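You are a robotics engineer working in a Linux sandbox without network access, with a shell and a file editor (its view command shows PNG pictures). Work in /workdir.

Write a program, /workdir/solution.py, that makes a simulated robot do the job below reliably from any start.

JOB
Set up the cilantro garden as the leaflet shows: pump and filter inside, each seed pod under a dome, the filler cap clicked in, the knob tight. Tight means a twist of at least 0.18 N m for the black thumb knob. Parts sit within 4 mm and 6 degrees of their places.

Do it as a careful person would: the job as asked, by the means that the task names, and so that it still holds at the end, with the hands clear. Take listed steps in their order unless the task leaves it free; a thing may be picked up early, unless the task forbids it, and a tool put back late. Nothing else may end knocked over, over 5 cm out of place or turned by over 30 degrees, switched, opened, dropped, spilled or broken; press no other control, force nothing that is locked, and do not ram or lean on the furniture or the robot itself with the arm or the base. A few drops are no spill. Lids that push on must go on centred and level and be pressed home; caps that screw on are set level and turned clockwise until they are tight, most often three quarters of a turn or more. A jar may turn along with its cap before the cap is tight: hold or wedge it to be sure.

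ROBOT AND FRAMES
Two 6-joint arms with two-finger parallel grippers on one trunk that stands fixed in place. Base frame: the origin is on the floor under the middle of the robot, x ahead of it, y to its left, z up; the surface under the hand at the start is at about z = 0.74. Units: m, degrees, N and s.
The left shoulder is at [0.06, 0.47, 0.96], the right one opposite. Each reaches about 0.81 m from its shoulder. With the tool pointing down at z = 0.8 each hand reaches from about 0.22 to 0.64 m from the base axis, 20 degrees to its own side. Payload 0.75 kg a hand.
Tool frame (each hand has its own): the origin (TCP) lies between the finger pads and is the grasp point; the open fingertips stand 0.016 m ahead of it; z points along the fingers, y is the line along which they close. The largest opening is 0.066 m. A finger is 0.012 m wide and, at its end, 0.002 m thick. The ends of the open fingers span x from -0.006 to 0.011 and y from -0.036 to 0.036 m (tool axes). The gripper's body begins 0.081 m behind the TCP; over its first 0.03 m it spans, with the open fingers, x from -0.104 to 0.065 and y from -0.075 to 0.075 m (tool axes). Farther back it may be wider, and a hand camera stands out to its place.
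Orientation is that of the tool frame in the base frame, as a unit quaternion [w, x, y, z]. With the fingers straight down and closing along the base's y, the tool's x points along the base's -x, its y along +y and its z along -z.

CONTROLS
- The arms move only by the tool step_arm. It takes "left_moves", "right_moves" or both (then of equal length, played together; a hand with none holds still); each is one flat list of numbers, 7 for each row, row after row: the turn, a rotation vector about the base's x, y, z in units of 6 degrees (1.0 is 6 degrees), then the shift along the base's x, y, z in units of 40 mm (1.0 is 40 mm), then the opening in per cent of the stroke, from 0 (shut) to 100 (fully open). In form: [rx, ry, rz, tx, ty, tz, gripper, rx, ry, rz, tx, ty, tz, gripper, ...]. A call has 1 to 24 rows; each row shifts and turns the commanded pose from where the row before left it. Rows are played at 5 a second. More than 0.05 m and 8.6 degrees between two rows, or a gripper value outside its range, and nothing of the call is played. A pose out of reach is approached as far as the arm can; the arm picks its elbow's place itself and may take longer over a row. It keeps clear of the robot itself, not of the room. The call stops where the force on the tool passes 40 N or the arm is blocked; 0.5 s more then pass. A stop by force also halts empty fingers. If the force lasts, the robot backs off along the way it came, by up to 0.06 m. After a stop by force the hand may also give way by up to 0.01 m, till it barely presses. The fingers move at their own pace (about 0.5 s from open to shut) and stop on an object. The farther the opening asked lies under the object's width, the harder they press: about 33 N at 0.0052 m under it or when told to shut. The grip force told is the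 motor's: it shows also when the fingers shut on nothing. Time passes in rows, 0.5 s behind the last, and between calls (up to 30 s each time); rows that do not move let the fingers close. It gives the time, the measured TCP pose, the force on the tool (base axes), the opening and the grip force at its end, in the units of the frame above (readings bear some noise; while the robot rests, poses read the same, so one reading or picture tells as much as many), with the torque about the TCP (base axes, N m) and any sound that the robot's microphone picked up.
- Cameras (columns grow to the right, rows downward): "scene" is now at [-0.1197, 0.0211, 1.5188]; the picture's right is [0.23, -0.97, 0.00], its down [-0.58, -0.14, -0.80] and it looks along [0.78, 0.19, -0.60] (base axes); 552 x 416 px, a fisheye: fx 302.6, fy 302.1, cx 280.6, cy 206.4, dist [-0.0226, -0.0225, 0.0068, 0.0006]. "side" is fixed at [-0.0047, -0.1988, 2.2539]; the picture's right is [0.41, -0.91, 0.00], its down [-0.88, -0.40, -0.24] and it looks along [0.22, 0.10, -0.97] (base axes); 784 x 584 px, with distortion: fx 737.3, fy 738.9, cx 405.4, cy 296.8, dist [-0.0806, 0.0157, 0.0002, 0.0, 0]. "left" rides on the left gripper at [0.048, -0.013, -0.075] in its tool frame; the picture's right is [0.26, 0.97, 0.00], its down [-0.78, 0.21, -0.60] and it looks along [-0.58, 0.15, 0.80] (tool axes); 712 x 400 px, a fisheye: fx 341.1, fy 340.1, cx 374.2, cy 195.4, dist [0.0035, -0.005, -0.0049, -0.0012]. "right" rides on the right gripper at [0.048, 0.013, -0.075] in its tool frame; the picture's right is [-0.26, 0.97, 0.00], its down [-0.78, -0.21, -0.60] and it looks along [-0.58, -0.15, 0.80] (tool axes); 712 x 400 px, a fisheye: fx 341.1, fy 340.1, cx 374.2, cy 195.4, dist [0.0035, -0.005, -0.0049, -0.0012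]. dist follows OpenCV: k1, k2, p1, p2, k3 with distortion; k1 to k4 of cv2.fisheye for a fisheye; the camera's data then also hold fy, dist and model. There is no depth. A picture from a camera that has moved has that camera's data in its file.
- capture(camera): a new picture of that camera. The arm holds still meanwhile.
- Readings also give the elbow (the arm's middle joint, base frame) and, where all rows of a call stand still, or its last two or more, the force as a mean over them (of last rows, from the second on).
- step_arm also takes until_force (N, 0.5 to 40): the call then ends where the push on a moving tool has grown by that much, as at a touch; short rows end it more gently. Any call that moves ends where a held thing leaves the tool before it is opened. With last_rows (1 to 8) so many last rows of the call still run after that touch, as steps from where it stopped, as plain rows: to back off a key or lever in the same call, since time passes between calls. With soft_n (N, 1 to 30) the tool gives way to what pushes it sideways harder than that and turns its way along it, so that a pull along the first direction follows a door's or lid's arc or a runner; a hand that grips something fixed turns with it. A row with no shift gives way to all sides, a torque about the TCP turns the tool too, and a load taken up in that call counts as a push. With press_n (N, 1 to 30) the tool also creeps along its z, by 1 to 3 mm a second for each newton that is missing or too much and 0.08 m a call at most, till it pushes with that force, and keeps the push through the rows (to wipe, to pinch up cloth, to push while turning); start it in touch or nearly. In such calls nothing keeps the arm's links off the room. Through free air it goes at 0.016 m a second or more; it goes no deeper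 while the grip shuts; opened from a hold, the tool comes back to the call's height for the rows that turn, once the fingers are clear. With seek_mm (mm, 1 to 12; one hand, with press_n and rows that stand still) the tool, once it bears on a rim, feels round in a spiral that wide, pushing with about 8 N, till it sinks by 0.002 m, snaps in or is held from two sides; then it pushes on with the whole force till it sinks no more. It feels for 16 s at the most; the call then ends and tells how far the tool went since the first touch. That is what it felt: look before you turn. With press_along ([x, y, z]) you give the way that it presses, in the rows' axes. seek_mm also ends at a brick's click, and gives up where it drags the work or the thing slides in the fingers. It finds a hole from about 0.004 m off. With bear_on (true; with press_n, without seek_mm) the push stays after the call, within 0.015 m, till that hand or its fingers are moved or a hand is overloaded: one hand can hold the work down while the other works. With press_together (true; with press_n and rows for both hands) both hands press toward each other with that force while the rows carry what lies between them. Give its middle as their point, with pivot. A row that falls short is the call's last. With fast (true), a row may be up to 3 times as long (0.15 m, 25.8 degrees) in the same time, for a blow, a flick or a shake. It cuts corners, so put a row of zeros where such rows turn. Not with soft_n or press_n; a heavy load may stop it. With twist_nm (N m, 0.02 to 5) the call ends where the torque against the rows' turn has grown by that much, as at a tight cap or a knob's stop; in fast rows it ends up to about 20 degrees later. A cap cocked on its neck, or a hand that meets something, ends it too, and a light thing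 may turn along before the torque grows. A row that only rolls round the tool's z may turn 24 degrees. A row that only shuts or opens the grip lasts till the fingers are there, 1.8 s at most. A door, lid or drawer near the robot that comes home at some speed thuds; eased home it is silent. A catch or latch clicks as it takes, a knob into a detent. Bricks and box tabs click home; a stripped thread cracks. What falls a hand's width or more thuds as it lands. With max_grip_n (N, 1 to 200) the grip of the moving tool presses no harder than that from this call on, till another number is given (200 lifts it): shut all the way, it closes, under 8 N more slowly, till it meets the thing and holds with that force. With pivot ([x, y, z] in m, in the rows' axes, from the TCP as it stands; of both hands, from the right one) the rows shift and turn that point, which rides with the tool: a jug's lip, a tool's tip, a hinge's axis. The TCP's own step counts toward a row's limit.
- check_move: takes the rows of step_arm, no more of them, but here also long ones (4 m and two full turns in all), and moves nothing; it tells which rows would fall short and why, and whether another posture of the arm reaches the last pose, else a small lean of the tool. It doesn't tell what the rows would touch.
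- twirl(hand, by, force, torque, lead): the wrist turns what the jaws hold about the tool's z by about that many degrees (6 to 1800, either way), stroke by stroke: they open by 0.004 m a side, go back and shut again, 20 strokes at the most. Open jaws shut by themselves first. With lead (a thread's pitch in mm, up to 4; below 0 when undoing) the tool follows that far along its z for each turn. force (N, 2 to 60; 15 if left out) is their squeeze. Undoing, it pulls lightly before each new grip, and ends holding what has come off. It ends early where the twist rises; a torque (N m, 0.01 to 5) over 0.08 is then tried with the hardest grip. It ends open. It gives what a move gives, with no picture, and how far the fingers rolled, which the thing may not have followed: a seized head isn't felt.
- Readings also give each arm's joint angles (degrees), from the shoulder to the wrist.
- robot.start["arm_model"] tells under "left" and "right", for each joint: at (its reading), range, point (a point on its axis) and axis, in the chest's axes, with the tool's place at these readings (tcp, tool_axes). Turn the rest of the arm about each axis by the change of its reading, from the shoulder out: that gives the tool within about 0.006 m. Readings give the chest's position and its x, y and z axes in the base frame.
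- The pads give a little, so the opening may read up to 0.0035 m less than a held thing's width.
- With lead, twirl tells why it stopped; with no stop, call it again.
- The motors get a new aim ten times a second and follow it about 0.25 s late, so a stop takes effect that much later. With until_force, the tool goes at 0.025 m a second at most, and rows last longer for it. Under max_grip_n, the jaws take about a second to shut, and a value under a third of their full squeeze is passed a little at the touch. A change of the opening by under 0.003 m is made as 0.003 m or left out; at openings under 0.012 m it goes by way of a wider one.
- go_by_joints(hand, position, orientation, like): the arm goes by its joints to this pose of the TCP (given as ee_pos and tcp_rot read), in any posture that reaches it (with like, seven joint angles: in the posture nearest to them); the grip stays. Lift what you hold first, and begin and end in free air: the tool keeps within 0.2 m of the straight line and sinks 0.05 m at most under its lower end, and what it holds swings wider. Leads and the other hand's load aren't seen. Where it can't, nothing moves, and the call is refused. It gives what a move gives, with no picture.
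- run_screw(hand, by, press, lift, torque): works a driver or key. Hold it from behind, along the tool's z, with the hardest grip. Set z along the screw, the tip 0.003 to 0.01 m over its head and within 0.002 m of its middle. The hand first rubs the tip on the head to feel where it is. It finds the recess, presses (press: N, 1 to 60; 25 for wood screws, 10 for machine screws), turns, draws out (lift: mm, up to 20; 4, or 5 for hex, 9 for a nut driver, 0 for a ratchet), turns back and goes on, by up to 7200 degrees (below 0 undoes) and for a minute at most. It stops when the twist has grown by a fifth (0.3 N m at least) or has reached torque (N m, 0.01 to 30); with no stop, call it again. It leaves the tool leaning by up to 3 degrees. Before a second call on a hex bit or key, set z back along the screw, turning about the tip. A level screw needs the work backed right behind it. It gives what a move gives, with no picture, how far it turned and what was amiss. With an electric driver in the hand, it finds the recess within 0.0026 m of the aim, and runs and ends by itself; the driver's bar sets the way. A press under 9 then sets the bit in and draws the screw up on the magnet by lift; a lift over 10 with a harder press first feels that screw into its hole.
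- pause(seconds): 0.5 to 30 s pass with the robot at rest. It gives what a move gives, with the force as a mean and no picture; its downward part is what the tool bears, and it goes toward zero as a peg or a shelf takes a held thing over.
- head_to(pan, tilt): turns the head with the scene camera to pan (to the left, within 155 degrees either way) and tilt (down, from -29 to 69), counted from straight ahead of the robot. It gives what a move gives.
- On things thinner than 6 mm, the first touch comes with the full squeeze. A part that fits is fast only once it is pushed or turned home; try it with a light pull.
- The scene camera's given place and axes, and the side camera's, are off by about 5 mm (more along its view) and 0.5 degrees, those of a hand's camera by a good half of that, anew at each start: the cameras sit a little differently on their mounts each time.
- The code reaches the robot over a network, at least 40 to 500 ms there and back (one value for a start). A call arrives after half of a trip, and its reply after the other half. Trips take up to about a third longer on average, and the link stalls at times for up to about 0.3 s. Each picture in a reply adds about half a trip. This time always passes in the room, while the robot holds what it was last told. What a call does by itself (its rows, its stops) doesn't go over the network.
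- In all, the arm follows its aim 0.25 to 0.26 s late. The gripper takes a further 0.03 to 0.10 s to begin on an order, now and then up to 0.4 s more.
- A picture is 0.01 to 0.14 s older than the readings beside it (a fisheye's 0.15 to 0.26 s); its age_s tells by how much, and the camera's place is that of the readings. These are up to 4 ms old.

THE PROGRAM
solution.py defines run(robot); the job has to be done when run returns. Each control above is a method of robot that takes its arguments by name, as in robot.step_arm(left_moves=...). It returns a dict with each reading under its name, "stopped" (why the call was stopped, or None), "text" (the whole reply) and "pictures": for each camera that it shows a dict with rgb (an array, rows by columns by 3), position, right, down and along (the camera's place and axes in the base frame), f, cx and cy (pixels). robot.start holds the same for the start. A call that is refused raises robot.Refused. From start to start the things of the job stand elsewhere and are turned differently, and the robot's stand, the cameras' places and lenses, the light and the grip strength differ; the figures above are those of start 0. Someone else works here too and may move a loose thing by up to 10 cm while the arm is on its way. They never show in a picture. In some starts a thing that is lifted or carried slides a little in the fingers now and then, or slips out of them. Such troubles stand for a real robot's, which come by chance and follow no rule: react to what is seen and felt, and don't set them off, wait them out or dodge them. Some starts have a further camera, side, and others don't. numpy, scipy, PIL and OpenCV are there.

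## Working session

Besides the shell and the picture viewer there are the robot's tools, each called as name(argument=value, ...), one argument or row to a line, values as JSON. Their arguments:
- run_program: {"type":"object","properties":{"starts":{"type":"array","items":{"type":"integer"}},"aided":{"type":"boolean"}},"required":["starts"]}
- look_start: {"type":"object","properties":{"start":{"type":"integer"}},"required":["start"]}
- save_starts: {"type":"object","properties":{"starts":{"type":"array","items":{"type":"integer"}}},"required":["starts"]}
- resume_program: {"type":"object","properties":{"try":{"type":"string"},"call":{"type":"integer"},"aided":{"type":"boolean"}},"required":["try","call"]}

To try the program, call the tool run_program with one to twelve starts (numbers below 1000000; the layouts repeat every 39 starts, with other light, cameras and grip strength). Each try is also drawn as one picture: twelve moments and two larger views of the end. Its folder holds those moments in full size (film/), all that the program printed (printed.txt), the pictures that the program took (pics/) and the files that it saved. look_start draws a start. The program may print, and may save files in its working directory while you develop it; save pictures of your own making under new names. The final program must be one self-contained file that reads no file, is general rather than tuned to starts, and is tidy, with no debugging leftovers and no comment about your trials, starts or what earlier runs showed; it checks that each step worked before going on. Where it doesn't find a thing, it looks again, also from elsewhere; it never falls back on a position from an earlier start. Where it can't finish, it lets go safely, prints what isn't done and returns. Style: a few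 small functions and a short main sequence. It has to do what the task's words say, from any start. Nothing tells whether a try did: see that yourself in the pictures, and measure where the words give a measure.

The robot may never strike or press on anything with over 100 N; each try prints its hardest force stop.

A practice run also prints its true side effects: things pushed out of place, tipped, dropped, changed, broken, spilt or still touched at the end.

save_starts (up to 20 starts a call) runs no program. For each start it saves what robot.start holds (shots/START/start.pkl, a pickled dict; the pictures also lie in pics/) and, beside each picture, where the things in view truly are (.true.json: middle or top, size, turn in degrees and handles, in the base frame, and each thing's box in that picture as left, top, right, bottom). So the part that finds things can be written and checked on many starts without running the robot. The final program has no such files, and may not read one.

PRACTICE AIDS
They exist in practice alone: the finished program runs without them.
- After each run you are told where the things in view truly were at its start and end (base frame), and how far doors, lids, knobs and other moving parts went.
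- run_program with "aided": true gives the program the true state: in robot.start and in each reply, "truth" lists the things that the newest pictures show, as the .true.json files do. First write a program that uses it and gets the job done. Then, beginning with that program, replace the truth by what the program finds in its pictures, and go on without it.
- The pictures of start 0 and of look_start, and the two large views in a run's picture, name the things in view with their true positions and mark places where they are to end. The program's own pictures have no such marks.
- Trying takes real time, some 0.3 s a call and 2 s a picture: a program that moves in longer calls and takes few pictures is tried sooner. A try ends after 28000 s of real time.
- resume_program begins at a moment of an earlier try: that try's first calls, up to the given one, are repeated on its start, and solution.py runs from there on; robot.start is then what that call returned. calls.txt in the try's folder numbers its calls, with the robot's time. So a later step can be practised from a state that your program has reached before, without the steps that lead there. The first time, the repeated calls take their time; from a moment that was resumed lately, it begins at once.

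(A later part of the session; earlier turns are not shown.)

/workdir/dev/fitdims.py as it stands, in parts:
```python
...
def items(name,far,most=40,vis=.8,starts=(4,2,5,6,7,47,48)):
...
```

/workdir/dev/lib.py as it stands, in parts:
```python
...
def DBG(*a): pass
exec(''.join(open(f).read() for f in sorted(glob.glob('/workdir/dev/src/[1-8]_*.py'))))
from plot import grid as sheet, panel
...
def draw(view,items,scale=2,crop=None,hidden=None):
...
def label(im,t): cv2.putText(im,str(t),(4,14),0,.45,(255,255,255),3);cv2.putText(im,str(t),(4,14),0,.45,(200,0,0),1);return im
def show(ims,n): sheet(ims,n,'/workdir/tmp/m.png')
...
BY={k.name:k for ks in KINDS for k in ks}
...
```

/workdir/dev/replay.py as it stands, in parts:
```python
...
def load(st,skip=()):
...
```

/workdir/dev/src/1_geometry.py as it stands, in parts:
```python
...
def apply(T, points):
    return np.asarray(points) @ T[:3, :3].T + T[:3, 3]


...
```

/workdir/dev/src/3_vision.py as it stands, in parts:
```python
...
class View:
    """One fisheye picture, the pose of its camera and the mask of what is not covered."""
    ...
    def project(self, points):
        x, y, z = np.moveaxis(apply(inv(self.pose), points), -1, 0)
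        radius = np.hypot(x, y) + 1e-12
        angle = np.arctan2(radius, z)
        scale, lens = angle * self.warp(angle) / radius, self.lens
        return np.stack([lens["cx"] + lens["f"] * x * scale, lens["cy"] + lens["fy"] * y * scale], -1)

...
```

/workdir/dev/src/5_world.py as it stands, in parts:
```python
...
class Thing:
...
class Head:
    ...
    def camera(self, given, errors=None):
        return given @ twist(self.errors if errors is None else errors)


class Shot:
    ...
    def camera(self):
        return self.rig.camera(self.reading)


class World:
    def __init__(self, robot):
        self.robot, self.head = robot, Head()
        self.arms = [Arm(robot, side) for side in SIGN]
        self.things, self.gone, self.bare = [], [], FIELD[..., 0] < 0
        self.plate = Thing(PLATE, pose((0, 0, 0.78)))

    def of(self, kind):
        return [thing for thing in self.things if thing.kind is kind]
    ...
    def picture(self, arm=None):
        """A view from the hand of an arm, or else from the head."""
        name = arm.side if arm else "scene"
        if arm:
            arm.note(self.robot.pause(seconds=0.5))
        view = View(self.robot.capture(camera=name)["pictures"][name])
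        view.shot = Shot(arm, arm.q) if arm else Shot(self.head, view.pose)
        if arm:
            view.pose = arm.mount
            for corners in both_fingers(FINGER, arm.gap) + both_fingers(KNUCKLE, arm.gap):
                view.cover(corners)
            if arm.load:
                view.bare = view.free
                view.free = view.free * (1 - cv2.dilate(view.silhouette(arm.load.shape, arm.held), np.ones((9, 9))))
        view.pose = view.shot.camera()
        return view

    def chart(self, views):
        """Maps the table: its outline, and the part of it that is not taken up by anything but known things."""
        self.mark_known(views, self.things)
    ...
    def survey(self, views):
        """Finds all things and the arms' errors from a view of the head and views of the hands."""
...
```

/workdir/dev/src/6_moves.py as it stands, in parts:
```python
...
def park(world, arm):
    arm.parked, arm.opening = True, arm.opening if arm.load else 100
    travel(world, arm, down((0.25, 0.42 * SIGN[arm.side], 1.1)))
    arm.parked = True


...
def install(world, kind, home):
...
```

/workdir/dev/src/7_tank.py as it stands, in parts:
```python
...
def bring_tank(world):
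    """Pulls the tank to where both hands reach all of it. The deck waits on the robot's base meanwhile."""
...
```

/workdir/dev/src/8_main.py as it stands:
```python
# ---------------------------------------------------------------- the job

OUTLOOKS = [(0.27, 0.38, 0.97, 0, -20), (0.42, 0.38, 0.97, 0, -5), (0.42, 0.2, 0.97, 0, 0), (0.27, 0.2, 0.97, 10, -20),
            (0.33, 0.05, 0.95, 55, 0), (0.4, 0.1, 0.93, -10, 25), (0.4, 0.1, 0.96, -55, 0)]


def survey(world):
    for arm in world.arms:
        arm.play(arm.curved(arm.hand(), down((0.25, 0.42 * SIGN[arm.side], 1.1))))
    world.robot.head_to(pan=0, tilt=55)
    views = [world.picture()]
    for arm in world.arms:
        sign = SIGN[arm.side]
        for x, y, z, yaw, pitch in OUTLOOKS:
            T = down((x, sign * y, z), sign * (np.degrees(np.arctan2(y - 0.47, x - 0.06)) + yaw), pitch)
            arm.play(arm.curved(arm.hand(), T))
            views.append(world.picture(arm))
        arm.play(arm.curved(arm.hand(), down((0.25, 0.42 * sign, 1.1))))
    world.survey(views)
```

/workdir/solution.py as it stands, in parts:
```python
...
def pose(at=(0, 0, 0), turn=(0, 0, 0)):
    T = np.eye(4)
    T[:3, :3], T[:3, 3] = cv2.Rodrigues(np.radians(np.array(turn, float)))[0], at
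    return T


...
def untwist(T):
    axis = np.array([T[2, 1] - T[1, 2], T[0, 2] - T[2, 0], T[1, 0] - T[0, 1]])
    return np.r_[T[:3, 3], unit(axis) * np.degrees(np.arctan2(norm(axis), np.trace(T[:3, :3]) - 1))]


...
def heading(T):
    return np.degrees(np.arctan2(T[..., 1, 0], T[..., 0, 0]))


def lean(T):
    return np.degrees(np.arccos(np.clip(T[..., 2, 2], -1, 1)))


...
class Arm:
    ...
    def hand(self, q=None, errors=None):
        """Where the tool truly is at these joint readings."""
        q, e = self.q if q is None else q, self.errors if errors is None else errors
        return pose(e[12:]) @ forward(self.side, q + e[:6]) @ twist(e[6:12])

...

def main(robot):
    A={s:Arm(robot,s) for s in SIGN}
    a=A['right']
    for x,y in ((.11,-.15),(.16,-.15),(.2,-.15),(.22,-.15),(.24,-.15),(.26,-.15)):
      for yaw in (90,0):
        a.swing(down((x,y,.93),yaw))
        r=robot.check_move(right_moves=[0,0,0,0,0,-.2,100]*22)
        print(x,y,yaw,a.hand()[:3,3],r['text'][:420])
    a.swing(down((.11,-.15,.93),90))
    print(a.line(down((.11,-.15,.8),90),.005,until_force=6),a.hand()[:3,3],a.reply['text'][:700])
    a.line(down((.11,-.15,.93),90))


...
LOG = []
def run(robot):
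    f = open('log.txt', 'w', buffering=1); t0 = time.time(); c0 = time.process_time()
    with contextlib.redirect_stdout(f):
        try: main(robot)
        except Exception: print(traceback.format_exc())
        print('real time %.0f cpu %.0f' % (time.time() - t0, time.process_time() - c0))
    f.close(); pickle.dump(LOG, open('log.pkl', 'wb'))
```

View /workdir/start0/pics/000_scene.png

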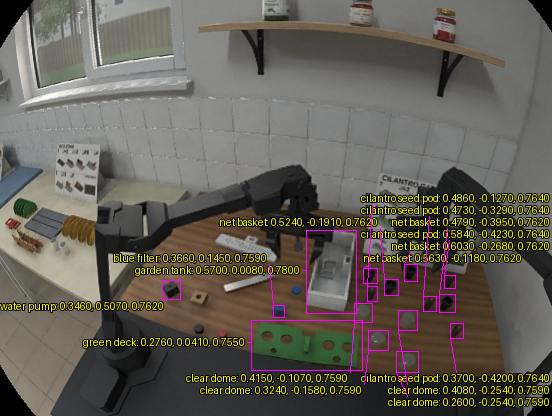

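```bash
cd /workdir/dev; cat >> src/8_main.py <<'EOF'
def finish(world):
    if not any(thing.home is not None for thing in world.things):
        bring_tank(world)
    for kind in STEPS:
        for home in kind.homes:
            if not any(thing.home is home for thing in world.things):
                DBG("step", world, kind.name)
                install(world, kind, home)
    for arm in world.arms:
        park(world, arm)


def main(robot):
    world = World(robot)
    survey(world)
    DBG("step", world, "surveyed")
    finish(world)
EOF
cat > harness.py <<'EOF'


# ---- development harness
import base64, contextlib, io, pickle, traceback, time, zlib
np.set_printoptions(precision=4, suppress=True, linewidth=170)
CHECKPOINT = None
STOP_AT = None
ALLK = {k.name: k for ks in KINDS + [(PLATE,)] for k in ks}
class Done(BaseException): pass
class Spy:
    def __init__(s, robot): s.r, s.start, s.n, s.Refused, s.clock, s.truth = robot, robot.start, 0, robot.Refused, 0, None
    def __getattr__(s, name):
        def call(**k):
            try: out = getattr(s.r, name)(**k)
            except s.Refused as e:
                print('  REFUSED', name, e); raise
            finally: s.n += 1
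            s.clock = out.get('clock', s.clock); s.last = out
            if out.get('truth'): s.truth = out['truth']
            brief = {a: (len(b) // 7 if a.endswith('_moves') else b) for a, b in k.items()}
            CALLS.write('%d %.1f %s %s\n    %s\n' % (s.n, s.clock, name, brief, ' | '.join(l for l in out['text'].split('\n') if not l.startswith(('chest', 'head', 'left_elbow', 'right_elbow')))[:1500]))
            if out.get('stopped') or out.get('sound') or out.get('sounds'): print('   call', s.n, name, brief, 'stopped', out.get('stopped'), 'sound', out.get('sound') or out.get('sounds'))
            return out
        return call
def named():
    d = {'robot': SPY}
    for n, k in ALLK.items():
        d['k' + n], d['s' + n] = k, k.shape
        for i, h in enumerate(k.homes): d['h%d' % i + n] = h
    for n, c in globals().items():
        if isinstance(c, type) and c.__module__ == __name__: d['c' + n] = c
    return d
def dumps(world):
    ids = {id(v): n for n, v in named().items()}; f = io.BytesIO(); p = pickle.Pickler(f); p.persistent_id = lambda o: ids.get(id(o))
    keep = [a.reply for a in world.arms]
    for a in world.arms: a.reply = {k: v for k, v in a.reply.items() if k != 'pictures'}
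    p.dump(world)
    for a, r in zip(world.arms, keep): a.reply = r
    return zlib.compress(f.getvalue())
def loads(b):
    u = pickle.Unpickler(io.BytesIO(zlib.decompress(b))); u.persistent_load = named().get; return u.load()
def mm(T): return '(%.1f %.1f %.1f | %.1f %.1f %.1f)' % (*(untwist(T) * ([1e3] * 3 + [1] * 3)),)
def diff(A, B): return '[%.1f %.1f %.1f | %.1f %.1f %.1f]' % (*(A - B)[:3, 3] * 1e3, *untwist(A @ inv(B))[3:])
def at(T): return '<%.0f %.0f %.0f y%.0f l%.0f>' % (*T[:3, 3] * 1e3, heading(T), lean(T))
SHOTS = []
def keep(view, tag, items):
    lens = {k: v for k, v in view.lens.items() if k != 'rgb'}
    if not hasattr(view, 'file'):
        view.file = 'v%04d.jpg' % SPY.n; cv2.imwrite(view.file, view.rgb[..., ::-1], [1, 97, cv2.IMWRITE_JPEG_SAMPLING_FACTOR, cv2.IMWRITE_JPEG_SAMPLING_FACTOR_444])
    rig = view.shot.rig
    SHOTS.append(dict(n=SPY.n, file=view.file, lens=lens, pose=view.pose.copy(), tag=tag, items=[(t.kind.name, T.copy()) for t, T in items],
        free=np.packbits(view.free), things=[(t.kind.name, t.pose.copy()) for t in WORLD.things], truth=SPY.truth,
        arm=dict(side=rig.side, q=rig.q, gap=rig.gap, mount=rig.mount, errors=rig.errors, held=rig.held, load=rig.load and rig.load.kind.name) if hasattr(rig, 'side') else None))
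def DBG(what, *a):
    global WORLD
    t0 = time.process_time()
    def say(*x): print('%4d %5.0f %-7s' % (SPY.n, SPY.clock, what), *x)
    if what == 'world': WORLD = a[0]
    elif what == 'step':
        say('=====', a[1], 'cpu %.0f' % time.process_time()); open('ck%04d.bin' % SPY.n, 'wb').write(dumps(a[0]))
        if a[1] == 'surveyed':
            print('    ', ' '.join(t.kind.name + at(t.pose) for t in a[0].things))
            for arm in a[0].arms: print('    ', (arm.errors * ([1] * 6 + [1e3] * 3 + [1] * 3 + [1e3] * 3)).round(1))
        if a[1] == STOP_AT: raise Done()
    elif what == 'found': pass
    elif what == 'view': keep(a[0], 'view', [])
    elif what == 'locate': say(a[1].kind.name, 'share %.2f' % a[3], diff(a[2], a[1].pose)); keep(a[0], 'loc %s %.2f' % (a[1].kind.name, a[3]), [(a[1], a[2])])
    elif what == 'hold': say(a[1].kind.name, 'share %.2f' % a[3], diff(a[2], a[4])); keep(a[0], 'hold %s %.2f' % (a[1].kind.name, a[3]), [(a[1], a[2])])
    elif what == 'grip': say(a[1].kind.name, a[0].side, 'gap %.1f' % (a[0].gap * 1e3), 'grip', a[0].reply[a[0].side + '_grip_force'], diff(a[0].hand(), a[2]))
    elif what in ('over', 'in'): say(a[0].load.kind.name, diff(a[0].hand() @ a[0].held, a[1]), 'gap %.1f' % (a[0].gap * 1e3), 'F', a[0].force, a[0].reply['stopped'] or '')
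    elif what == 'plan': say(a[0].kind.name, at(a[0].pose), 'cost %.1f' % a[1][0], a[1][1] and (a[1][1].side, at(a[0].pose @ a[1][2]), a[1][3]))
    elif what == 'pull': say(diff(a[0].hand(), a[1]), 'gap %.1f' % (a[0].gap * 1e3), 'F', a[0].force, a[0].reply['stopped'] or '')
    elif what == 'pulls': say(a[0], at(a[1][0]), at(a[1][8]), at(a[1][-1]), [t.kind.name for t in a[2]], a[3][0].side)
    else: say(*(at(x) if isinstance(x, np.ndarray) and x.shape == (4, 4) else x for x in a))
def run(robot):
    global SPY, CALLS, WORLD
    f = open('log.txt', 'w', buffering=1); CALLS = open('spy.txt', 'w', buffering=1); t0 = time.time(); SPY = Spy(robot)
    with contextlib.redirect_stdout(f):
        try:
            if CHECKPOINT:
                SPY.n, WORLD = CHECKPOINT[0], loads(base64.b64decode(CHECKPOINT[1])); finish(WORLD)
            else: main(SPY)
        except Done: pass
        except Exception: print(traceback.format_exc())
        print('END call %d clock %.0f real time %.0f cpu %.0f' % (SPY.n, SPY.clock, time.time() - t0, time.process_time()))
    f.close(); CALLS.close(); pickle.dump(SHOTS, open('shots.pkl', 'wb'))
EOF
cat > build.py <<'EOF'
"""build.py [ck=runs/NNN/ckXXXX.bin] [stop=name] [extra=file] | final"""
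import glob,sys,base64,re
o=dict(a.split('=') if '=' in a else (a,1) for a in sys.argv[1:])
src=''.join(open(f).read() for f in sorted(glob.glob('/workdir/dev/src/[1-8]_*.py')))
if 'final' in o:
    src=''.join(l for l in src.splitlines(True) if not l.strip().startswith('DBG(')).replace('def main(robot)','def run(robot)').rstrip()+'\n'
else:
    h=open('/workdir/dev/harness.py').read()
    if 'ck' in o:
        f=glob.glob(o['ck'])[0];h=h.replace('CHECKPOINT = None','CHECKPOINT = (%d, %r)'%(int(re.findall(r'ck(\d+)',f)[-1]),base64.b64encode(open(f,'rb').read()).decode()))
    if 'stop' in o: h=h.replace('STOP_AT = None','STOP_AT = %r'%o['stop'])
    src+=h+(open(o['extra']).read() if 'extra' in o else '')
compile(src,'s','exec');open('/workdir/solution.py','w').write(src);print(len(src.splitlines()),'lines',len(src))
EOF
python - <<'EOF'
import re
p='/workdir/dev/src/5_world.py';s=open(p).read()
s=s.replace("""        self.plate = Thing(PLATE, pose((0, 0, 0.78)))
""","""        self.plate = Thing(PLATE, pose((0, 0, 0.78)))
        DBG("world", self)
""")
s=s.replace("""        view.pose = view.shot.camera()
        return view

    def chart""","""        view.pose = view.shot.camera()
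        DBG("view", view)
        return view

    def chart""")
open(p,'w').write(s)
EOF
. ~/.env; python build.py; tail -30 src/8_main.py; python - <<'EOF'
import pickle
L=pickle.load(open('/workdir/runs/013_start6/log.pkl','rb'))
print(L[0].keys())
s=pickle.load(open('/workdir/shots/0/start.pkl','rb'));print(s.keys());print(s['text'][:1500])
EOF
```

```text
1355 lines 68893
        arm.play(arm.curved(arm.hand(), down((0.25, 0.42 * SIGN[arm.side], 1.1))))
    world.robot.head_to(pan=0, tilt=55)
    views = [world.picture()]
    for arm in world.arms:
        sign = SIGN[arm.side]
        for x, y, z, yaw, pitch in OUTLOOKS:
            T = down((x, sign * y, z), sign * (np.degrees(np.arctan2(y - 0.47, x - 0.06)) + yaw), pitch)
            arm.play(arm.curved(arm.hand(), T))
            views.append(world.picture(arm))
        arm.play(arm.curved(arm.hand(), down((0.25, 0.42 * sign, 1.1))))
    world.survey(views)


def finish(world):
    if not any(thing.home is not None for thing in world.things):
        bring_tank(world)
    for kind in STEPS:
        for home in kind.homes:
            if not any(thing.home is home for thing in world.things):
                DBG("step", world, kind.name)
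                install(world, kind, home)
    for arm in world.arms:
        park(world, arm)


def main(robot):
    world = World(robot)
    survey(world)
    DBG("step", world, "surveyed")
    finish(world)Traceback (most recent call last):
  File "<stdin>", line 3, in <module>
IndexError: list index out of range
```

run_program(
  starts=[47],
  aided=true,
)

```text
start 47: the program ran to its end; ended at 276 s after 128 calls; force stops 0; side effects: herb deck is still touched; picture: runs/014_start47/film.png
truly, at the start (base frame, m): garden tank middle [0.45, 0.036, 0.78], turned -92.0 degrees; water pump middle [0.324, 0.259, 0.762], turned -94.0 degrees; blue filter middle [0.524, 0.471, 0.759], turned -43.0 degrees; green deck middle [0.3, 0.023, 0.755], turned -88.0 degrees; net basket middle [0.554, -0.217, 0.762], turned 62.0 degrees; cilantro seed pod middle [0.624, 0.131, 0.764], turned 65.0 degrees; clear dome middle [0.455, -0.228, 0.759], turned -26.0 degrees; net basket middle [0.581, 0.024, 0.762], turned -76.0 degrees; cilantro seed pod middle [0.511, -0.346, 0.764], turned -161.0 degrees; clear dome middle [0.356, -0.252, 0.759], turned -73.0 degrees; net basket middle [0.575, -0.321, 0.762], turned 167.0 degrees; cilantro seed pod middle [0.551, -0.396, 0.764], turned -12.0 degrees; clear dome middle [0.63, -0.135, 0.759], turned 38.0 degrees; net basket middle [0.538, -0.452, 0.762], turned 15.0 degrees; cilantro seed pod middle [0.345, -0.329, 0.764], turned -112.0 degrees; clear dome middle [0.277, -0.304, 0.759], turned 145.0 degrees
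truly, at the end (base frame, m): garden tank middle [0.329, 0.028, 0.78], turned -86.0 degrees; water pump middle [0.313, 0.039, 0.774], turned -86.0 degrees; blue filter middle [0.522, 0.556, 0.759], turned -42.0 degrees; green deck middle [0.116, 0.0, 0.848], turned -90.0 degrees; net basket middle [0.554, -0.217, 0.762], turned 62.0 degrees; cilantro seed pod middle [0.624, 0.131, 0.764], turned 65.0 degrees; clear dome middle [0.455, -0.228, 0.759], turned -26.0 degrees; net basket middle [0.581, 0.024, 0.762], turned -76.0 degrees; cilantro seed pod middle [0.511, -0.346, 0.764], turned -161.0 degrees; clear dome middle [0.356, -0.252, 0.759], turned -73.0 degrees; net basket middle [0.575, -0.321, 0.762], turned 167.0 degrees; cilantro seed pod middle [0.551, -0.396, 0.764], turned -12.0 degrees; clear dome middle [0.63, -0.135, 0.759], turned 38.0 degrees; net basket middle [0.538, -0.452, 0.762], turned 15.0 degrees; cilantro seed pod middle [0.345, -0.329, 0.764], turned -112.0 degrees; clear dome middle [0.277, -0.304, 0.759], turned 145.0 degrees
```

```bash
cd /workdir/runs/014_start47; cat log.txt; cat printed.txt; tail -12 spy.txt | cut -c1-900
```

```text
  48    66 step    ===== surveyed cpu 42
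     deck<301 20 740 y-89 l0> tank<452 33 740 y-92 l0> lamp<670 201 740 y170 l0> post<422 417 747 y16 l90> gauge<263 223 740 y0 l0> filter<529 468 740 y135 l0> cap<359 525 740 y0 l0> basket<583 20 740 y-1 l0> basket<554 -222 740 y-1 l0> basket<575 -326 740 y0 l0> basket<537 -458 740 y1 l0> knob<617 445 740 y-0 l0> pump<327 258 740 y86 l0> pod<343 -333 740 y1 l0> pod<511 -351 740 y-0 l0> pod<551 -401 740 y-0 l0> pod<627 127 740 y-0 l0> dome<632 -141 740 y-0 l0> dome<355 -255 740 y-1 l0> dome<275 -307 740 y2 l0> dome<455 -233 740 y1 l0> block<349 399 740 y90 l0>
     [-0.9 -0.1  0.2  1.3 -1.9  2.2 -0.2  0.1 -0.1  0.1  0.2  0.  -1.5  0.6  0.5]
     [-0.6 -0.2 -0.2  0.5  1.5 -2.7 -0.4 -0.2 -0.3 -0.   0.  -0.1  0.5 -0.9 -0.7]
  48    66 plan    deck <301 20 740 y-89 l0> cost 0.2 ('left', '<297 20 771 y1 l180>', 0.012)
  52   103 locate  deck share 0.85 [-0.7 0.3 1.2 | -0.2 -0.2 0.0]
  56   109 grip    deck left gap 13.7 grip 32.6 [-0.5 -0.2 -1.2 | -0.1 0.0 0.0]
  60   115 hold    deck share 0.87 [0.3 -0.1 0.1 | -0.1 -0.2 0.1]
  68   124 pulls   ((-0-0.0571j), 0) <452 33 740 y-92 l0> <332 22 740 y-88 l0> <332 22 740 y-88 l0> [] left
  71   130 locate  tank share 0.88 [-0.3 0.2 0.2 | -0.0 0.0 -0.0]
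  76   139 pull    [19.0 7.9 -0.4 | 0.3 -1.1 1.2] gap 5.8 F [ 8.8 -3.8 -2.6] 
  82   148 step    ===== pump cpu 47
  82   148 plan    pump <328 258 740 y86 l0> cost 0.1 ('left', '<331 258 776 y176 l180>', 0.044)
  85   155 locate  pump share 0.85 [-0.0 0.2 0.4 | -0.0 -0.1 0.0]
  89   161 grip    pump left gap 43.2 grip 32.9 [-0.8 -0.4 -0.8 | 0.1 -0.5 -0.1]
  93   167 hold    pump share 0.82 [0.2 0.3 -3.8 | 0.4 0.3 0.2]
  93   167 locate  tank share 0.78 [-0.5 2.8 0.3 | -0.1 -0.0 0.1]
  95   170 over    pump [-0.0 0.8 15.3 | 0.3 -0.2 -0.3] gap 43.2 F [ 0.  -0.4 -2.4] 
  96   188 in      pump [0.9 -5.7 10.4 | -2.3 -1.3 2.2] gap 43.2 F [-1.84  0.57  7.75] 
  99   190 hold    pump share 0.81 [0.0 0.3 -0.3 | 0.3 0.2 0.0]
  99   190 locate  tank share 0.73 [-0.4 2.7 0.3 | -0.2 0.1 0.2]
 103   195 over    pump [1.2 0.7 14.5 | 0.3 -0.3 -0.0] gap 43.2 F [-0.4  0.  -3.3] 
 104   214 in      pump [2.4 -6.6 10.1 | -3.3 -2.5 4.8] gap 43.2 F [-0.49  0.08  7.76] 
 107   216 hold    pump share 0.68 [-0.4 -0.2 0.3 | -0.2 0.5 -0.1]
 107   216 locate  tank share 0.93 [-0.3 3.0 0.3 | -0.1 -0.0 0.0]
 111   220 over    pump [-1.1 -1.4 16.3 | -0.1 0.3 0.2] gap 43.2 F [ 0.8  0.6 -1.6] 
 112   239 in      pump [1.5 -6.7 10.3 | -2.8 -1.8 4.4] gap 43.2 F [-1.92  0.31  7.72] 
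 115   241 hold    pump share 0.81 [0.4 0.2 -0.2 | 0.2 -0.4 0.1]
 115   241 locate  tank share 0.91 [-0.5 2.7 0.3 | -0.1 0.2 0.0]
 119   246 over    pump [0.4 2.0 13.3 | 0.3 0.3 0.1] gap 43.2 F [ 2.1 -3.  -1.3] 
   call 120 step_arm {'left_moves': 5, 'press_n': 8, 'press_along': [0, 0, -1], 'seek_mm': 4} stopped stopped in row 5 (left hand): it sank and bears again, or is held from two sides; the commanded pose is now the measured one sound None
 120   264 in      pump [0.4 0.3 -0.4 | -2.0 -1.3 0.3] gap 43.2 F [-1.32 -0.53  7.5 ] stopped in row 5 (left hand): it sank and bears again, or is held from two sides; the commanded pose is now the measured one
 125   269 locate  pump share 0.77 [-0.6 3.2 -0.9 | -0.6 -0.3 -0.3]
 125   269 step    ===== filter cpu 50
 125   269 plan    filter <529 468 740 y135 l0> cost 1.0 ('left', '<530 467 782 y135 l170>', 0.034)
 128   276 locate  filter share 0.00 [0.6 0.5 0.0 | -0.0 0.0 -0.0]
Traceback (most recent call last):
  File "solution.py", line 1351, in run
    else: main(SPY)
          ~~~~^^^^^
  File "solution.py", line 1269, in main
    finish(world)
    ~~~~~~^^^^^^^
  File "solution.py", line 1260, in finish
    install(world, kind, home)
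    ~~~~~~~^^^^^^^^^^^^^^^^^^^
  File "solution.py", line 1077, in install
    pick(world, thing, *plan[1:])
    ~~~~^^^^^^^^^^^^^^^^^^^^^^^^^
  File "solution.py", line 970, in pick
    raise Trouble(f"the {thing.kind.name} is not where it was")
<run_path>.Trouble: the filter is not where it was

END call 128 clock 276 real time 875 cpu 51
123 268.0 step_arm {'left_moves': 1}
    clock: 268.0 | left_ee_pos: [0.3163, 0.0484, 0.8343] | left_tcp_rot: [0.001, -0.063, 0.998, -0.009] | left_force: [0.7, -1.5, -1.8] | left_mean force: [0.14, -0.58, -1.68] | left_torque: [0.07, 0.02, -0.07] | left_finger_gap: 0.0659 | left_grip_force: 0.2 | left_joint angles: [58.6, 35.5, 0.0, 81.3, 0.5, 62.3, 65.5] | right_ee_pos: [0.2489, -0.4186, 1.1114] | right_tcp_rot: [0.003, 0.0, 1.0, -0.017] | right_force: [0.2, 0.1, 0.7] | right_mean force: [0.29, -0.18, -0.23] | right_torque: [-0.04, -0.02, 0.03] | right_finger_gap: 0.0659 | right_grip_force: 0.0 | right_joint angles: [17.1, -29.8, 0.0, 108.0, -1.9, 102.0, 16.7] | left joints allow a turn about the tool's z of: [240.0, -110.0]
124 269.2 pause {'seconds': 0.5}
    clock: 269.2 | left_ee_pos: [0.3164, 0.0482, 0.8347] | left_tcp_rot: [0.001, -0.063, 0.998, -0.009] | left_force: [0.8, -1.2, -1.5] | left_mean force: [0.97, -1.57, -1.46] | left_torque: [0.05, 0.02, -0.02] | left_finger_gap: 0.0659 | left_grip_force: 0.1 | left_joint angles: [58.6, 35.5, 0.0, 81.3, 0.5, 62.3, 65.5] | right_ee_pos: [0.2489, -0.4186, 1.1114] | right_tcp_rot: [0.003, 0.0, 1.0, -0.017] | right_force: [0.7, 0.0, -0.7] | right_mean force: [0.3, 0.12, 0.18] | right_torque: [0.03, 0.03, -0.01] | right_finger_gap: 0.0659 | right_grip_force: 0.0 | right_joint angles: [17.1, -29.8, 0.0, 108.0, -1.9, 102.0, 16.7]
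125 269.2 capture {'camera': 'left'}
    taken
126 274.7 step_arm {'left_moves': 20}
    clock: 274.7 | left_ee_pos: [0.5179, 0.4723, 0.837] | left_tcp_rot: [0.062, 0.347, 0.933, -0.07] | left_force: [0.5, 0.0, 0.9] | left_torque: [0.01, 0.03, 0.02] | left_finger_gap: 0.0659 | left_grip_force: 0.0 | left_joint angles: [-4.7, 28.2, 0.0, 94.6, 12.5, 54.8, -52.6] | right_ee_pos: [0.2489, -0.4186, 1.1114] | right_tcp_rot: [0.003, 0.0, 1.0, -0.017] | right_force: [-0.3, -0.2, 0.4] | right_torque: [0.01, 0.02, 0.01] | right_finger_gap: 0.0659 | right_grip_force: 0.0 | right_joint angles: [17.1, -29.8, 0.0, 108.0, -1.9, 102.0, 16.7] | left joints allow a turn about the tool's z of: [120.0, -220.0]
127 275.9 pause {'seconds': 0.5}
    clock: 275.9 | left_ee_pos: [0.518, 0.4721, 0.8364] | left_tcp_rot: [0.062, 0.347, 0.933, -0.07] | left_force: [1.0, 0.1, 1.8] | left_mean force: [0.44, -0.19, 1.15] | left_torque: [-0.02, 0.07, 0.01] | left_finger_gap: 0.0659 | left_grip_force: 0.1 | left_joint angles: [-4.7, 28.3, 0.0, 94.7, 12.5, 54.7, -52.6] | right_ee_pos: [0.2489, -0.4186, 1.1114] | right_tcp_rot: [0.003, 0.0, 1.0, -0.017] | right_force: [0.2, 0.9, 0.7] | right_mean force: [-0.01, -0.32, -0.17] | right_torque: [0.01, 0.0, -0.01] | right_finger_gap: 0.0659 | right_grip_force: 0.1 | right_joint angles: [17.1, -29.8, 0.0, 108.0, -1.9, 102.0, 16.7]
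128 275.9 capture {'camera': 'left'}
    taken
```

View /workdir/runs/014_start47/film.png

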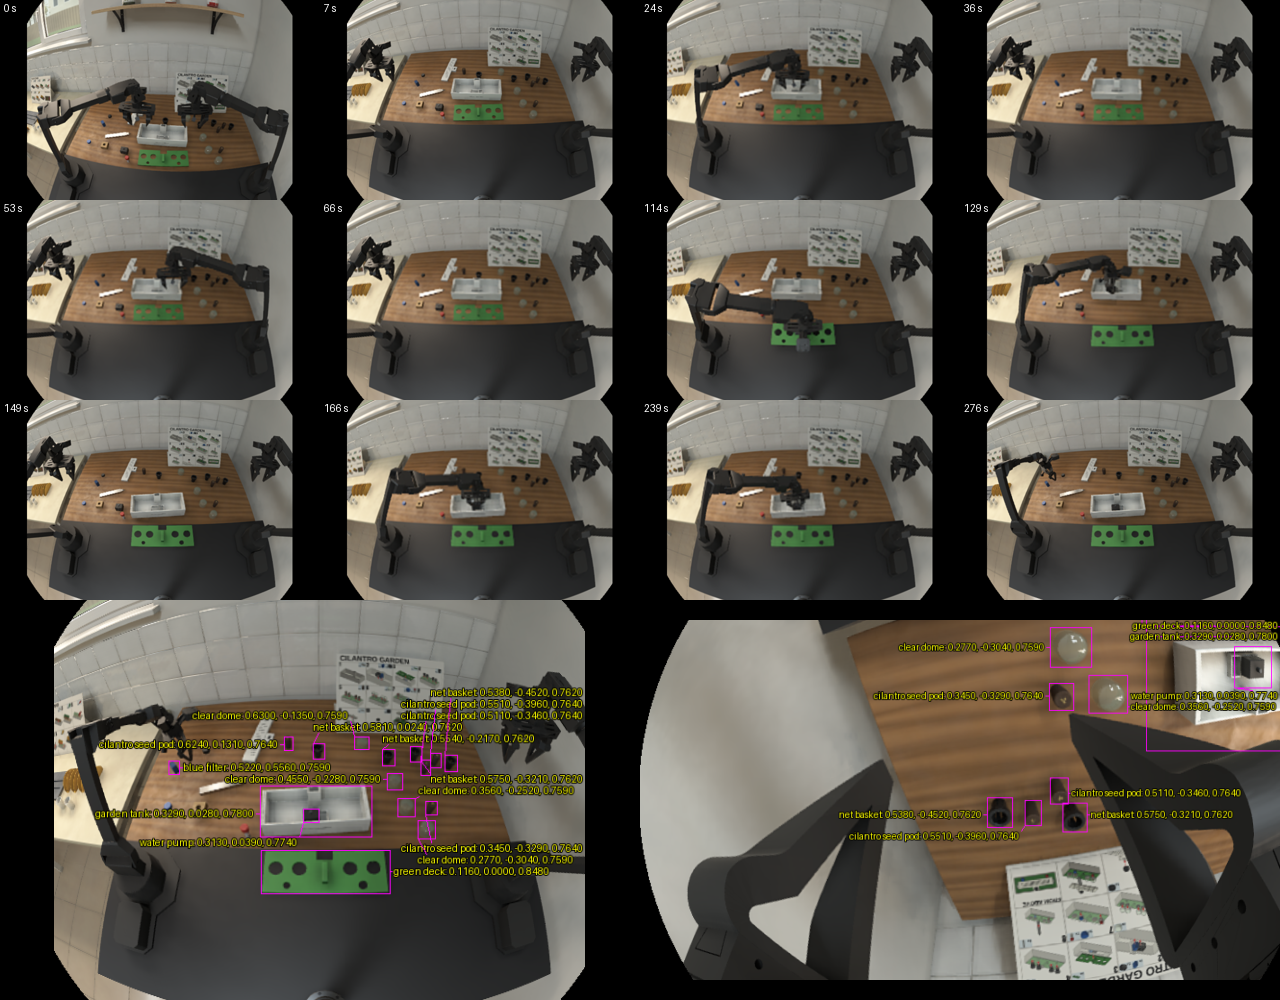

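```bash
cd /workdir/dev; cat > sh.py <<'EOF'
"""sh.py run n1 n2 ... [s=scale] [c=WxH] [k=cols] : overlays"""
from lib import *
def shots(run):
    d=glob.glob(f'/workdir/runs/{run}*')[0];S=pickle.load(open(d+'/shots.pkl','rb'))
    for s in S: s['dir']=d
    return S
def view_of(s):
    v=View(dict(s['lens'],rgb=cv2.imread(s['dir']+'/'+s['file'])[...,::-1].copy()));v.pose=s['pose'];v.free=np.unpackbits(s['free'])[:v.free.size].reshape(v.free.shape);return v
if __name__=='__main__':
    o=dict(a.split('=') for a in sys.argv[1:] if '=' in a);a=[x for x in sys.argv[1:] if '=' not in x];ims=[];cache={}
    run=a[0]
    for n in a[1:]:
        if ':' in n: run,n=n.split(':')
        if run not in cache: cache[run]=shots(run)
        S=[s for s in cache[run] if s['n']==int(n)];v=view_of(S[-1]);sc=float(o.get('s',1.5))
        if len(S)>1: v.free=np.max([view_of(s).free for s in S],0)
        items=[(BY[k].shape,T) for s in S for k,T in s['items']]
        if 'all' in o: items+=[(BY[k].shape,T) for k,T in S[-1]['things']]
        im=draw(v,[] if 'raw' in o else items,sc)
        if 'c' in o:
            c=tuple(map(int,o['c'].split('x')));ctr=v.project(apply(items[0][1],items[0][0].middle))*sc if items else np.array([356,200])*sc
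            im=cv2.getRectSubPix(im,c,tuple(float(round(x)) for x in ctr))
        ims.append(label(im,run+' '+n+' '+' '.join(s['tag'] for s in S[1:])))
    show(ims,int(o.get('k',2)))
EOF
. ~/.env; python sh.py 014 93 99 107 115 s=2.5 c=760x600; cd ../runs/014_start47; grep -A1 -E '^(96|104|120) ' spy.txt | cut -c1-1000
```

```text
96 188.2 step_arm {'left_moves': 5, 'press_n': 8, 'press_along': [0, 0, -1], 'seek_mm': 4}
    clock: 188.2 | left_ee_pos: [0.319, 0.0402, 0.8022] | left_tcp_rot: [0.003, -0.08, 0.997, -0.014] | left_force: [-2.6, 4.7, 10.0] | left_mean force: [-1.84, 0.57, 7.75] | left_torque: [-0.14, 0.21, -0.1] | left_finger_gap: 0.0432 | left_grip_force: 33.2 | left_joint angles: [58.8, 39.7, 0.0, 80.6, 0.5, 58.3, 67.7] | right_ee_pos: [0.249, -0.4186, 1.1113] | right_tcp_rot: [0.003, 0.0, 1.0, -0.017] | right_force: [0.1, 0.9, 0.4] | right_mean force: [0.06, 0.0, 0.02] | right_torque: [0.01, 0.0, 0.0] | right_finger_gap: 0.0659 | right_grip_force: 0.1 | right_joint angles: [17.1, -29.8, 0.0, 108.0, -1.9, 102.0, 16.7] | left joints allow a turn about the tool's z of: [240.0, -100.0] | the left tool went since the first touch: [-0.0039, 0.0022, -0.0013]
--
104 213.6 step_arm {'left_moves': 5, 'press_n': 8, 'press_along': [0, 0, -1], 'seek_mm': 4}
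    clock: 213.6 | left_ee_pos: [0.3193, 0.04, 0.802] | left_tcp_rot: [0.015, -0.105, 0.994, -0.026] | left_force: [4.9, -1.5, 7.2] | left_mean force: [-0.49, 0.08, 7.76] | left_torque: [-0.3, -0.08, -0.1] | left_finger_gap: 0.0432 | left_grip_force: 32.9 | left_joint angles: [59.1, 38.7, 0.0, 82.6, -0.4, 55.4, 71.3] | right_ee_pos: [0.2489, -0.4186, 1.1114] | right_tcp_rot: [0.003, 0.0, 1.0, -0.017] | right_force: [-0.3, 0.7, 0.0] | right_mean force: [0.04, 0.01, 0.05] | right_torque: [-0.01, 0.0, 0.03] | right_finger_gap: 0.0659 | right_grip_force: 0.1 | right_joint angles: [17.1, -29.8, 0.0, 108.0, -1.9, 102.0, 16.7] | left joints allow a turn about the tool's z of: [240.0, -100.0] | the left tool went since the first touch: [-0.0054, 0.0028, -0.0014]
--
120 263.7 step_arm {'left_moves': 5, 'press_n': 8, 'press_along': [0, 0, -1], 'seek_mm': 4}
    clock: 263.7 | left_ee_pos: [0.3179, 0.0456, 0.7918] | left_tcp_rot: [0.004, -0.064, 0.998, -0.014] | left_force: [1.5, -1.0, 4.8] | left_mean force: [-1.32, -0.53, 7.5] | left_torque: [0.25, 0.22, -0.03] | left_finger_gap: 0.0432 | left_grip_force: 33.2 | left_joint angles: [58.6, 39.8, 0.0, 82.6, 0.5, 55.9, 65.5] | right_ee_pos: [0.2489, -0.4186, 1.1114] | right_tcp_rot: [0.003, 0.0, 1.0, -0.017] | right_force: [0.4, -0.1, -0.4] | right_mean force: [0.06, 0.03, -0.04] | right_torque: [-0.02, -0.01, 0.0] | right_finger_gap: 0.0659 | right_grip_force: 0.2 | right_joint angles: [17.1, -29.8, 0.0, 108.0, -1.9, 102.0, 16.7] | left joints allow a turn about the tool's z of: [240.0, -110.0] | the left tool went since the first touch: [-0.0018, 0.0047, -0.0105] | stopped in row 5 (left hand): it sank and bears again, or is held from two sides; the commanded pose is now the measured one
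```

View /workdir/tmp/m.png

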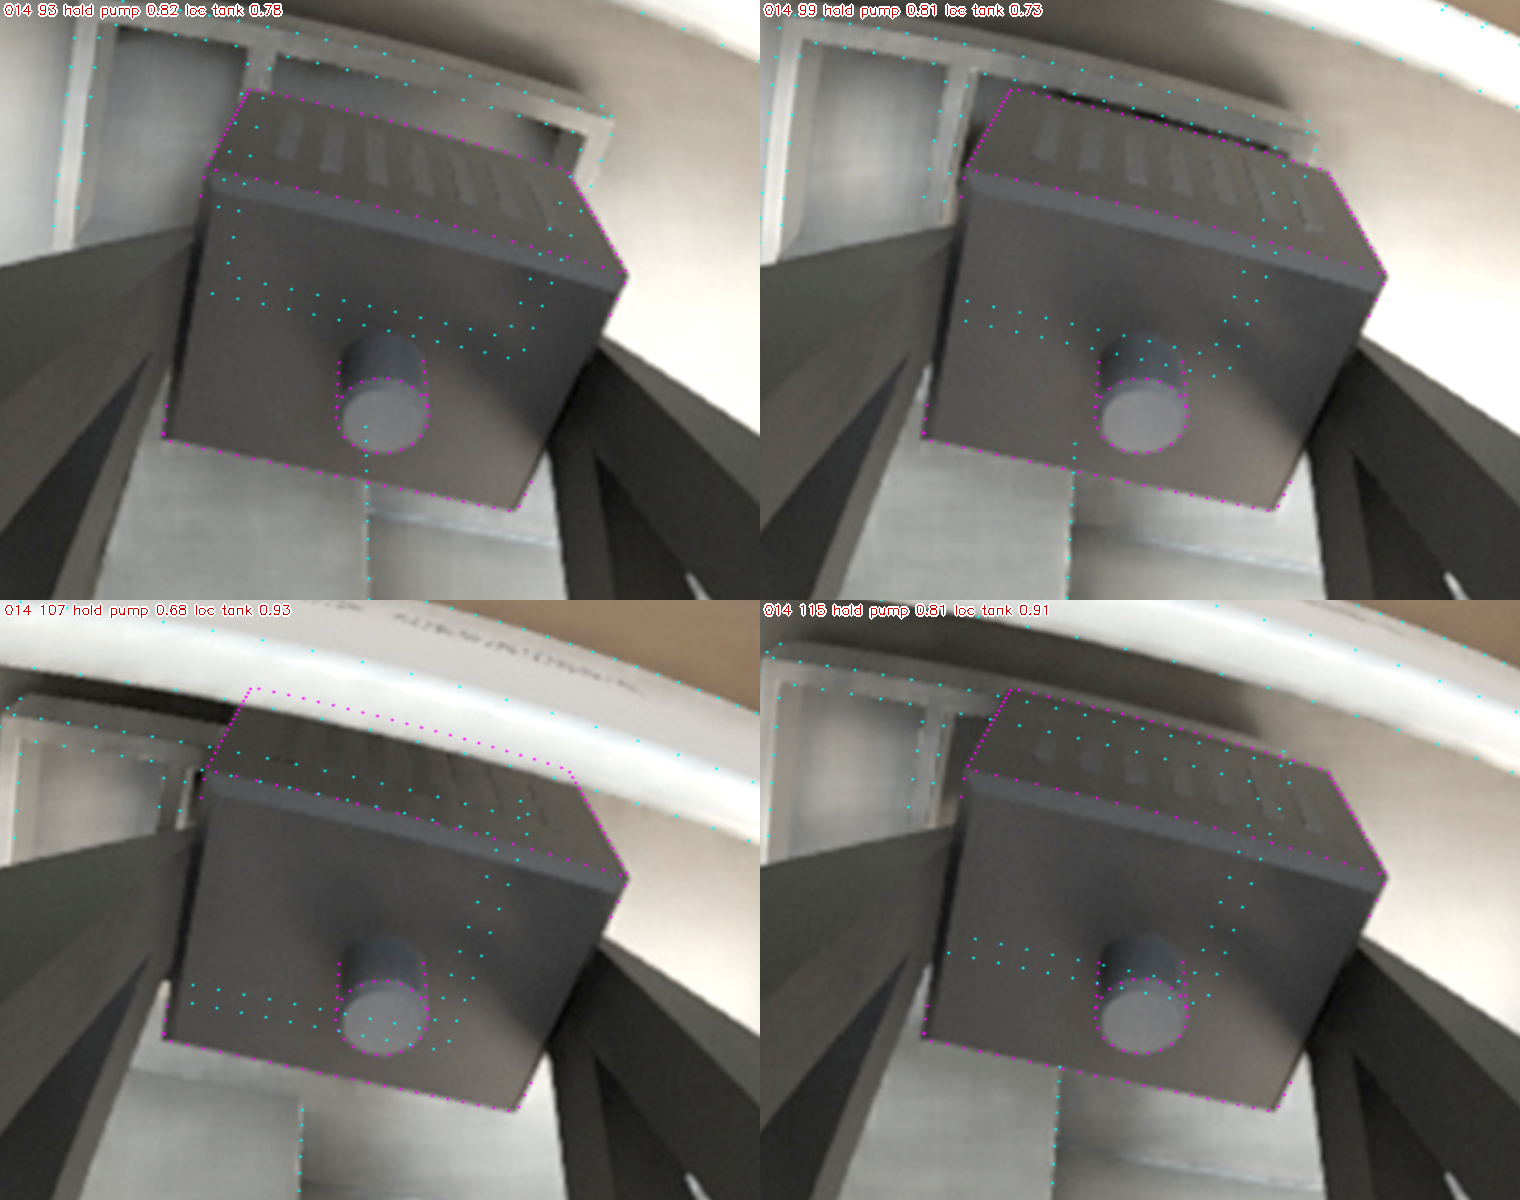

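```bash
cd /workdir/runs; for d in 003* 004* 005* 006* 008_start9 011*; do echo == $d; ls $d | tr '\n' ' '; done; sed -n '/def main/,$p' 005*/solution.py | head -70; sed -n '/def main/,$p' 006*/solution.py | head -70
```

```text
== 003_start0
calls.txt film film.png pics printed.txt solution.py == 004_start0
calls.txt film film.png log.txt pics printed.txt solution.py == 005_start0
calls.txt film film.png log.pkl log.txt pics printed.txt solution.py == 006_start0
calls.txt film film.png log.pkl log.txt pics printed.txt solution.py == 008_start9
calls.txt film film.png log.pkl log.txt pics printed.txt solution.py == 011_start11
calls.txt film film.png log.pkl log.txt pics printed.txt solution.py def main(robot):
    a=Arm(robot,'left')
    for p,R in (([.45,.1,.88],down(-40,15)),([.3,.3,.82],down(-30,0))):
        a.go(p,R,hold=3)
        q0=ik('left',a.cp,a.cR)
        for j in range(6):
            for v in list(range(1,6))+list(range(4,-6,-1))+list(range(-4,1)):
                q=q0.copy();q[j]+=v*.35
                a.poses([fk('left',q)])
def main(robot):
    a=Arm(robot,'left');b=Arm(robot,'right')
    for tag,c in (('basket',[.479,-.395,.762]),('pod',[.37,-.42,.764]),('dome',[.408,-.254,.76])):
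        y=radial('right',c)
        view(b,c,y,0,.16,tag,.03);view(b,c,y,30,.16,tag);view(b,c,y+30,-20,.16,tag,.03)
    for c in ([.276,-.04,.75],[.276,.041,.75]):
        view(b,c,60,0,.2,'deck',.05);view(b,c,90,-15,.3,'deck',.1)
    b.go([.3,-.4,.95],down(10))
    for tag,c in (('pump',[.346,.507,.762]),('block',[.34,.395,.76]),('knob',[.236,.36,.75]),('gauge',[.223,.269,.78]),('filter',[.366,.145,.76]),('cap',[.45,.117,.75]),('post',[.45,.27,.75]),('lamp',[.62,.33,.76])):
        y=radial('left',c);D=.19 if tag=='gauge' else .16
        view(a,c,y,0,D,tag,.03);view(a,c,y,35,D,tag);view(a,c,y+60,15,D,tag);view(a,c,y-60,15,D,tag)
    t=robot.capture(camera='scene')['truth'][0];print(t)
    c=np.array(t['centre'])
    for y,pi,D in ((-40,20,.22),(-40,35,.2),(0,10,.3),(-80,20,.25),(-40,0,.3)):
        view(a,c,y,pi,D,'tank',.08)
    a.go([.4,.2,.95],down(-40))
    for g in (100,80,60,40,20,0):
        a.grip=g;a.go(a.cp,hold=4);a.snap('grip')
```

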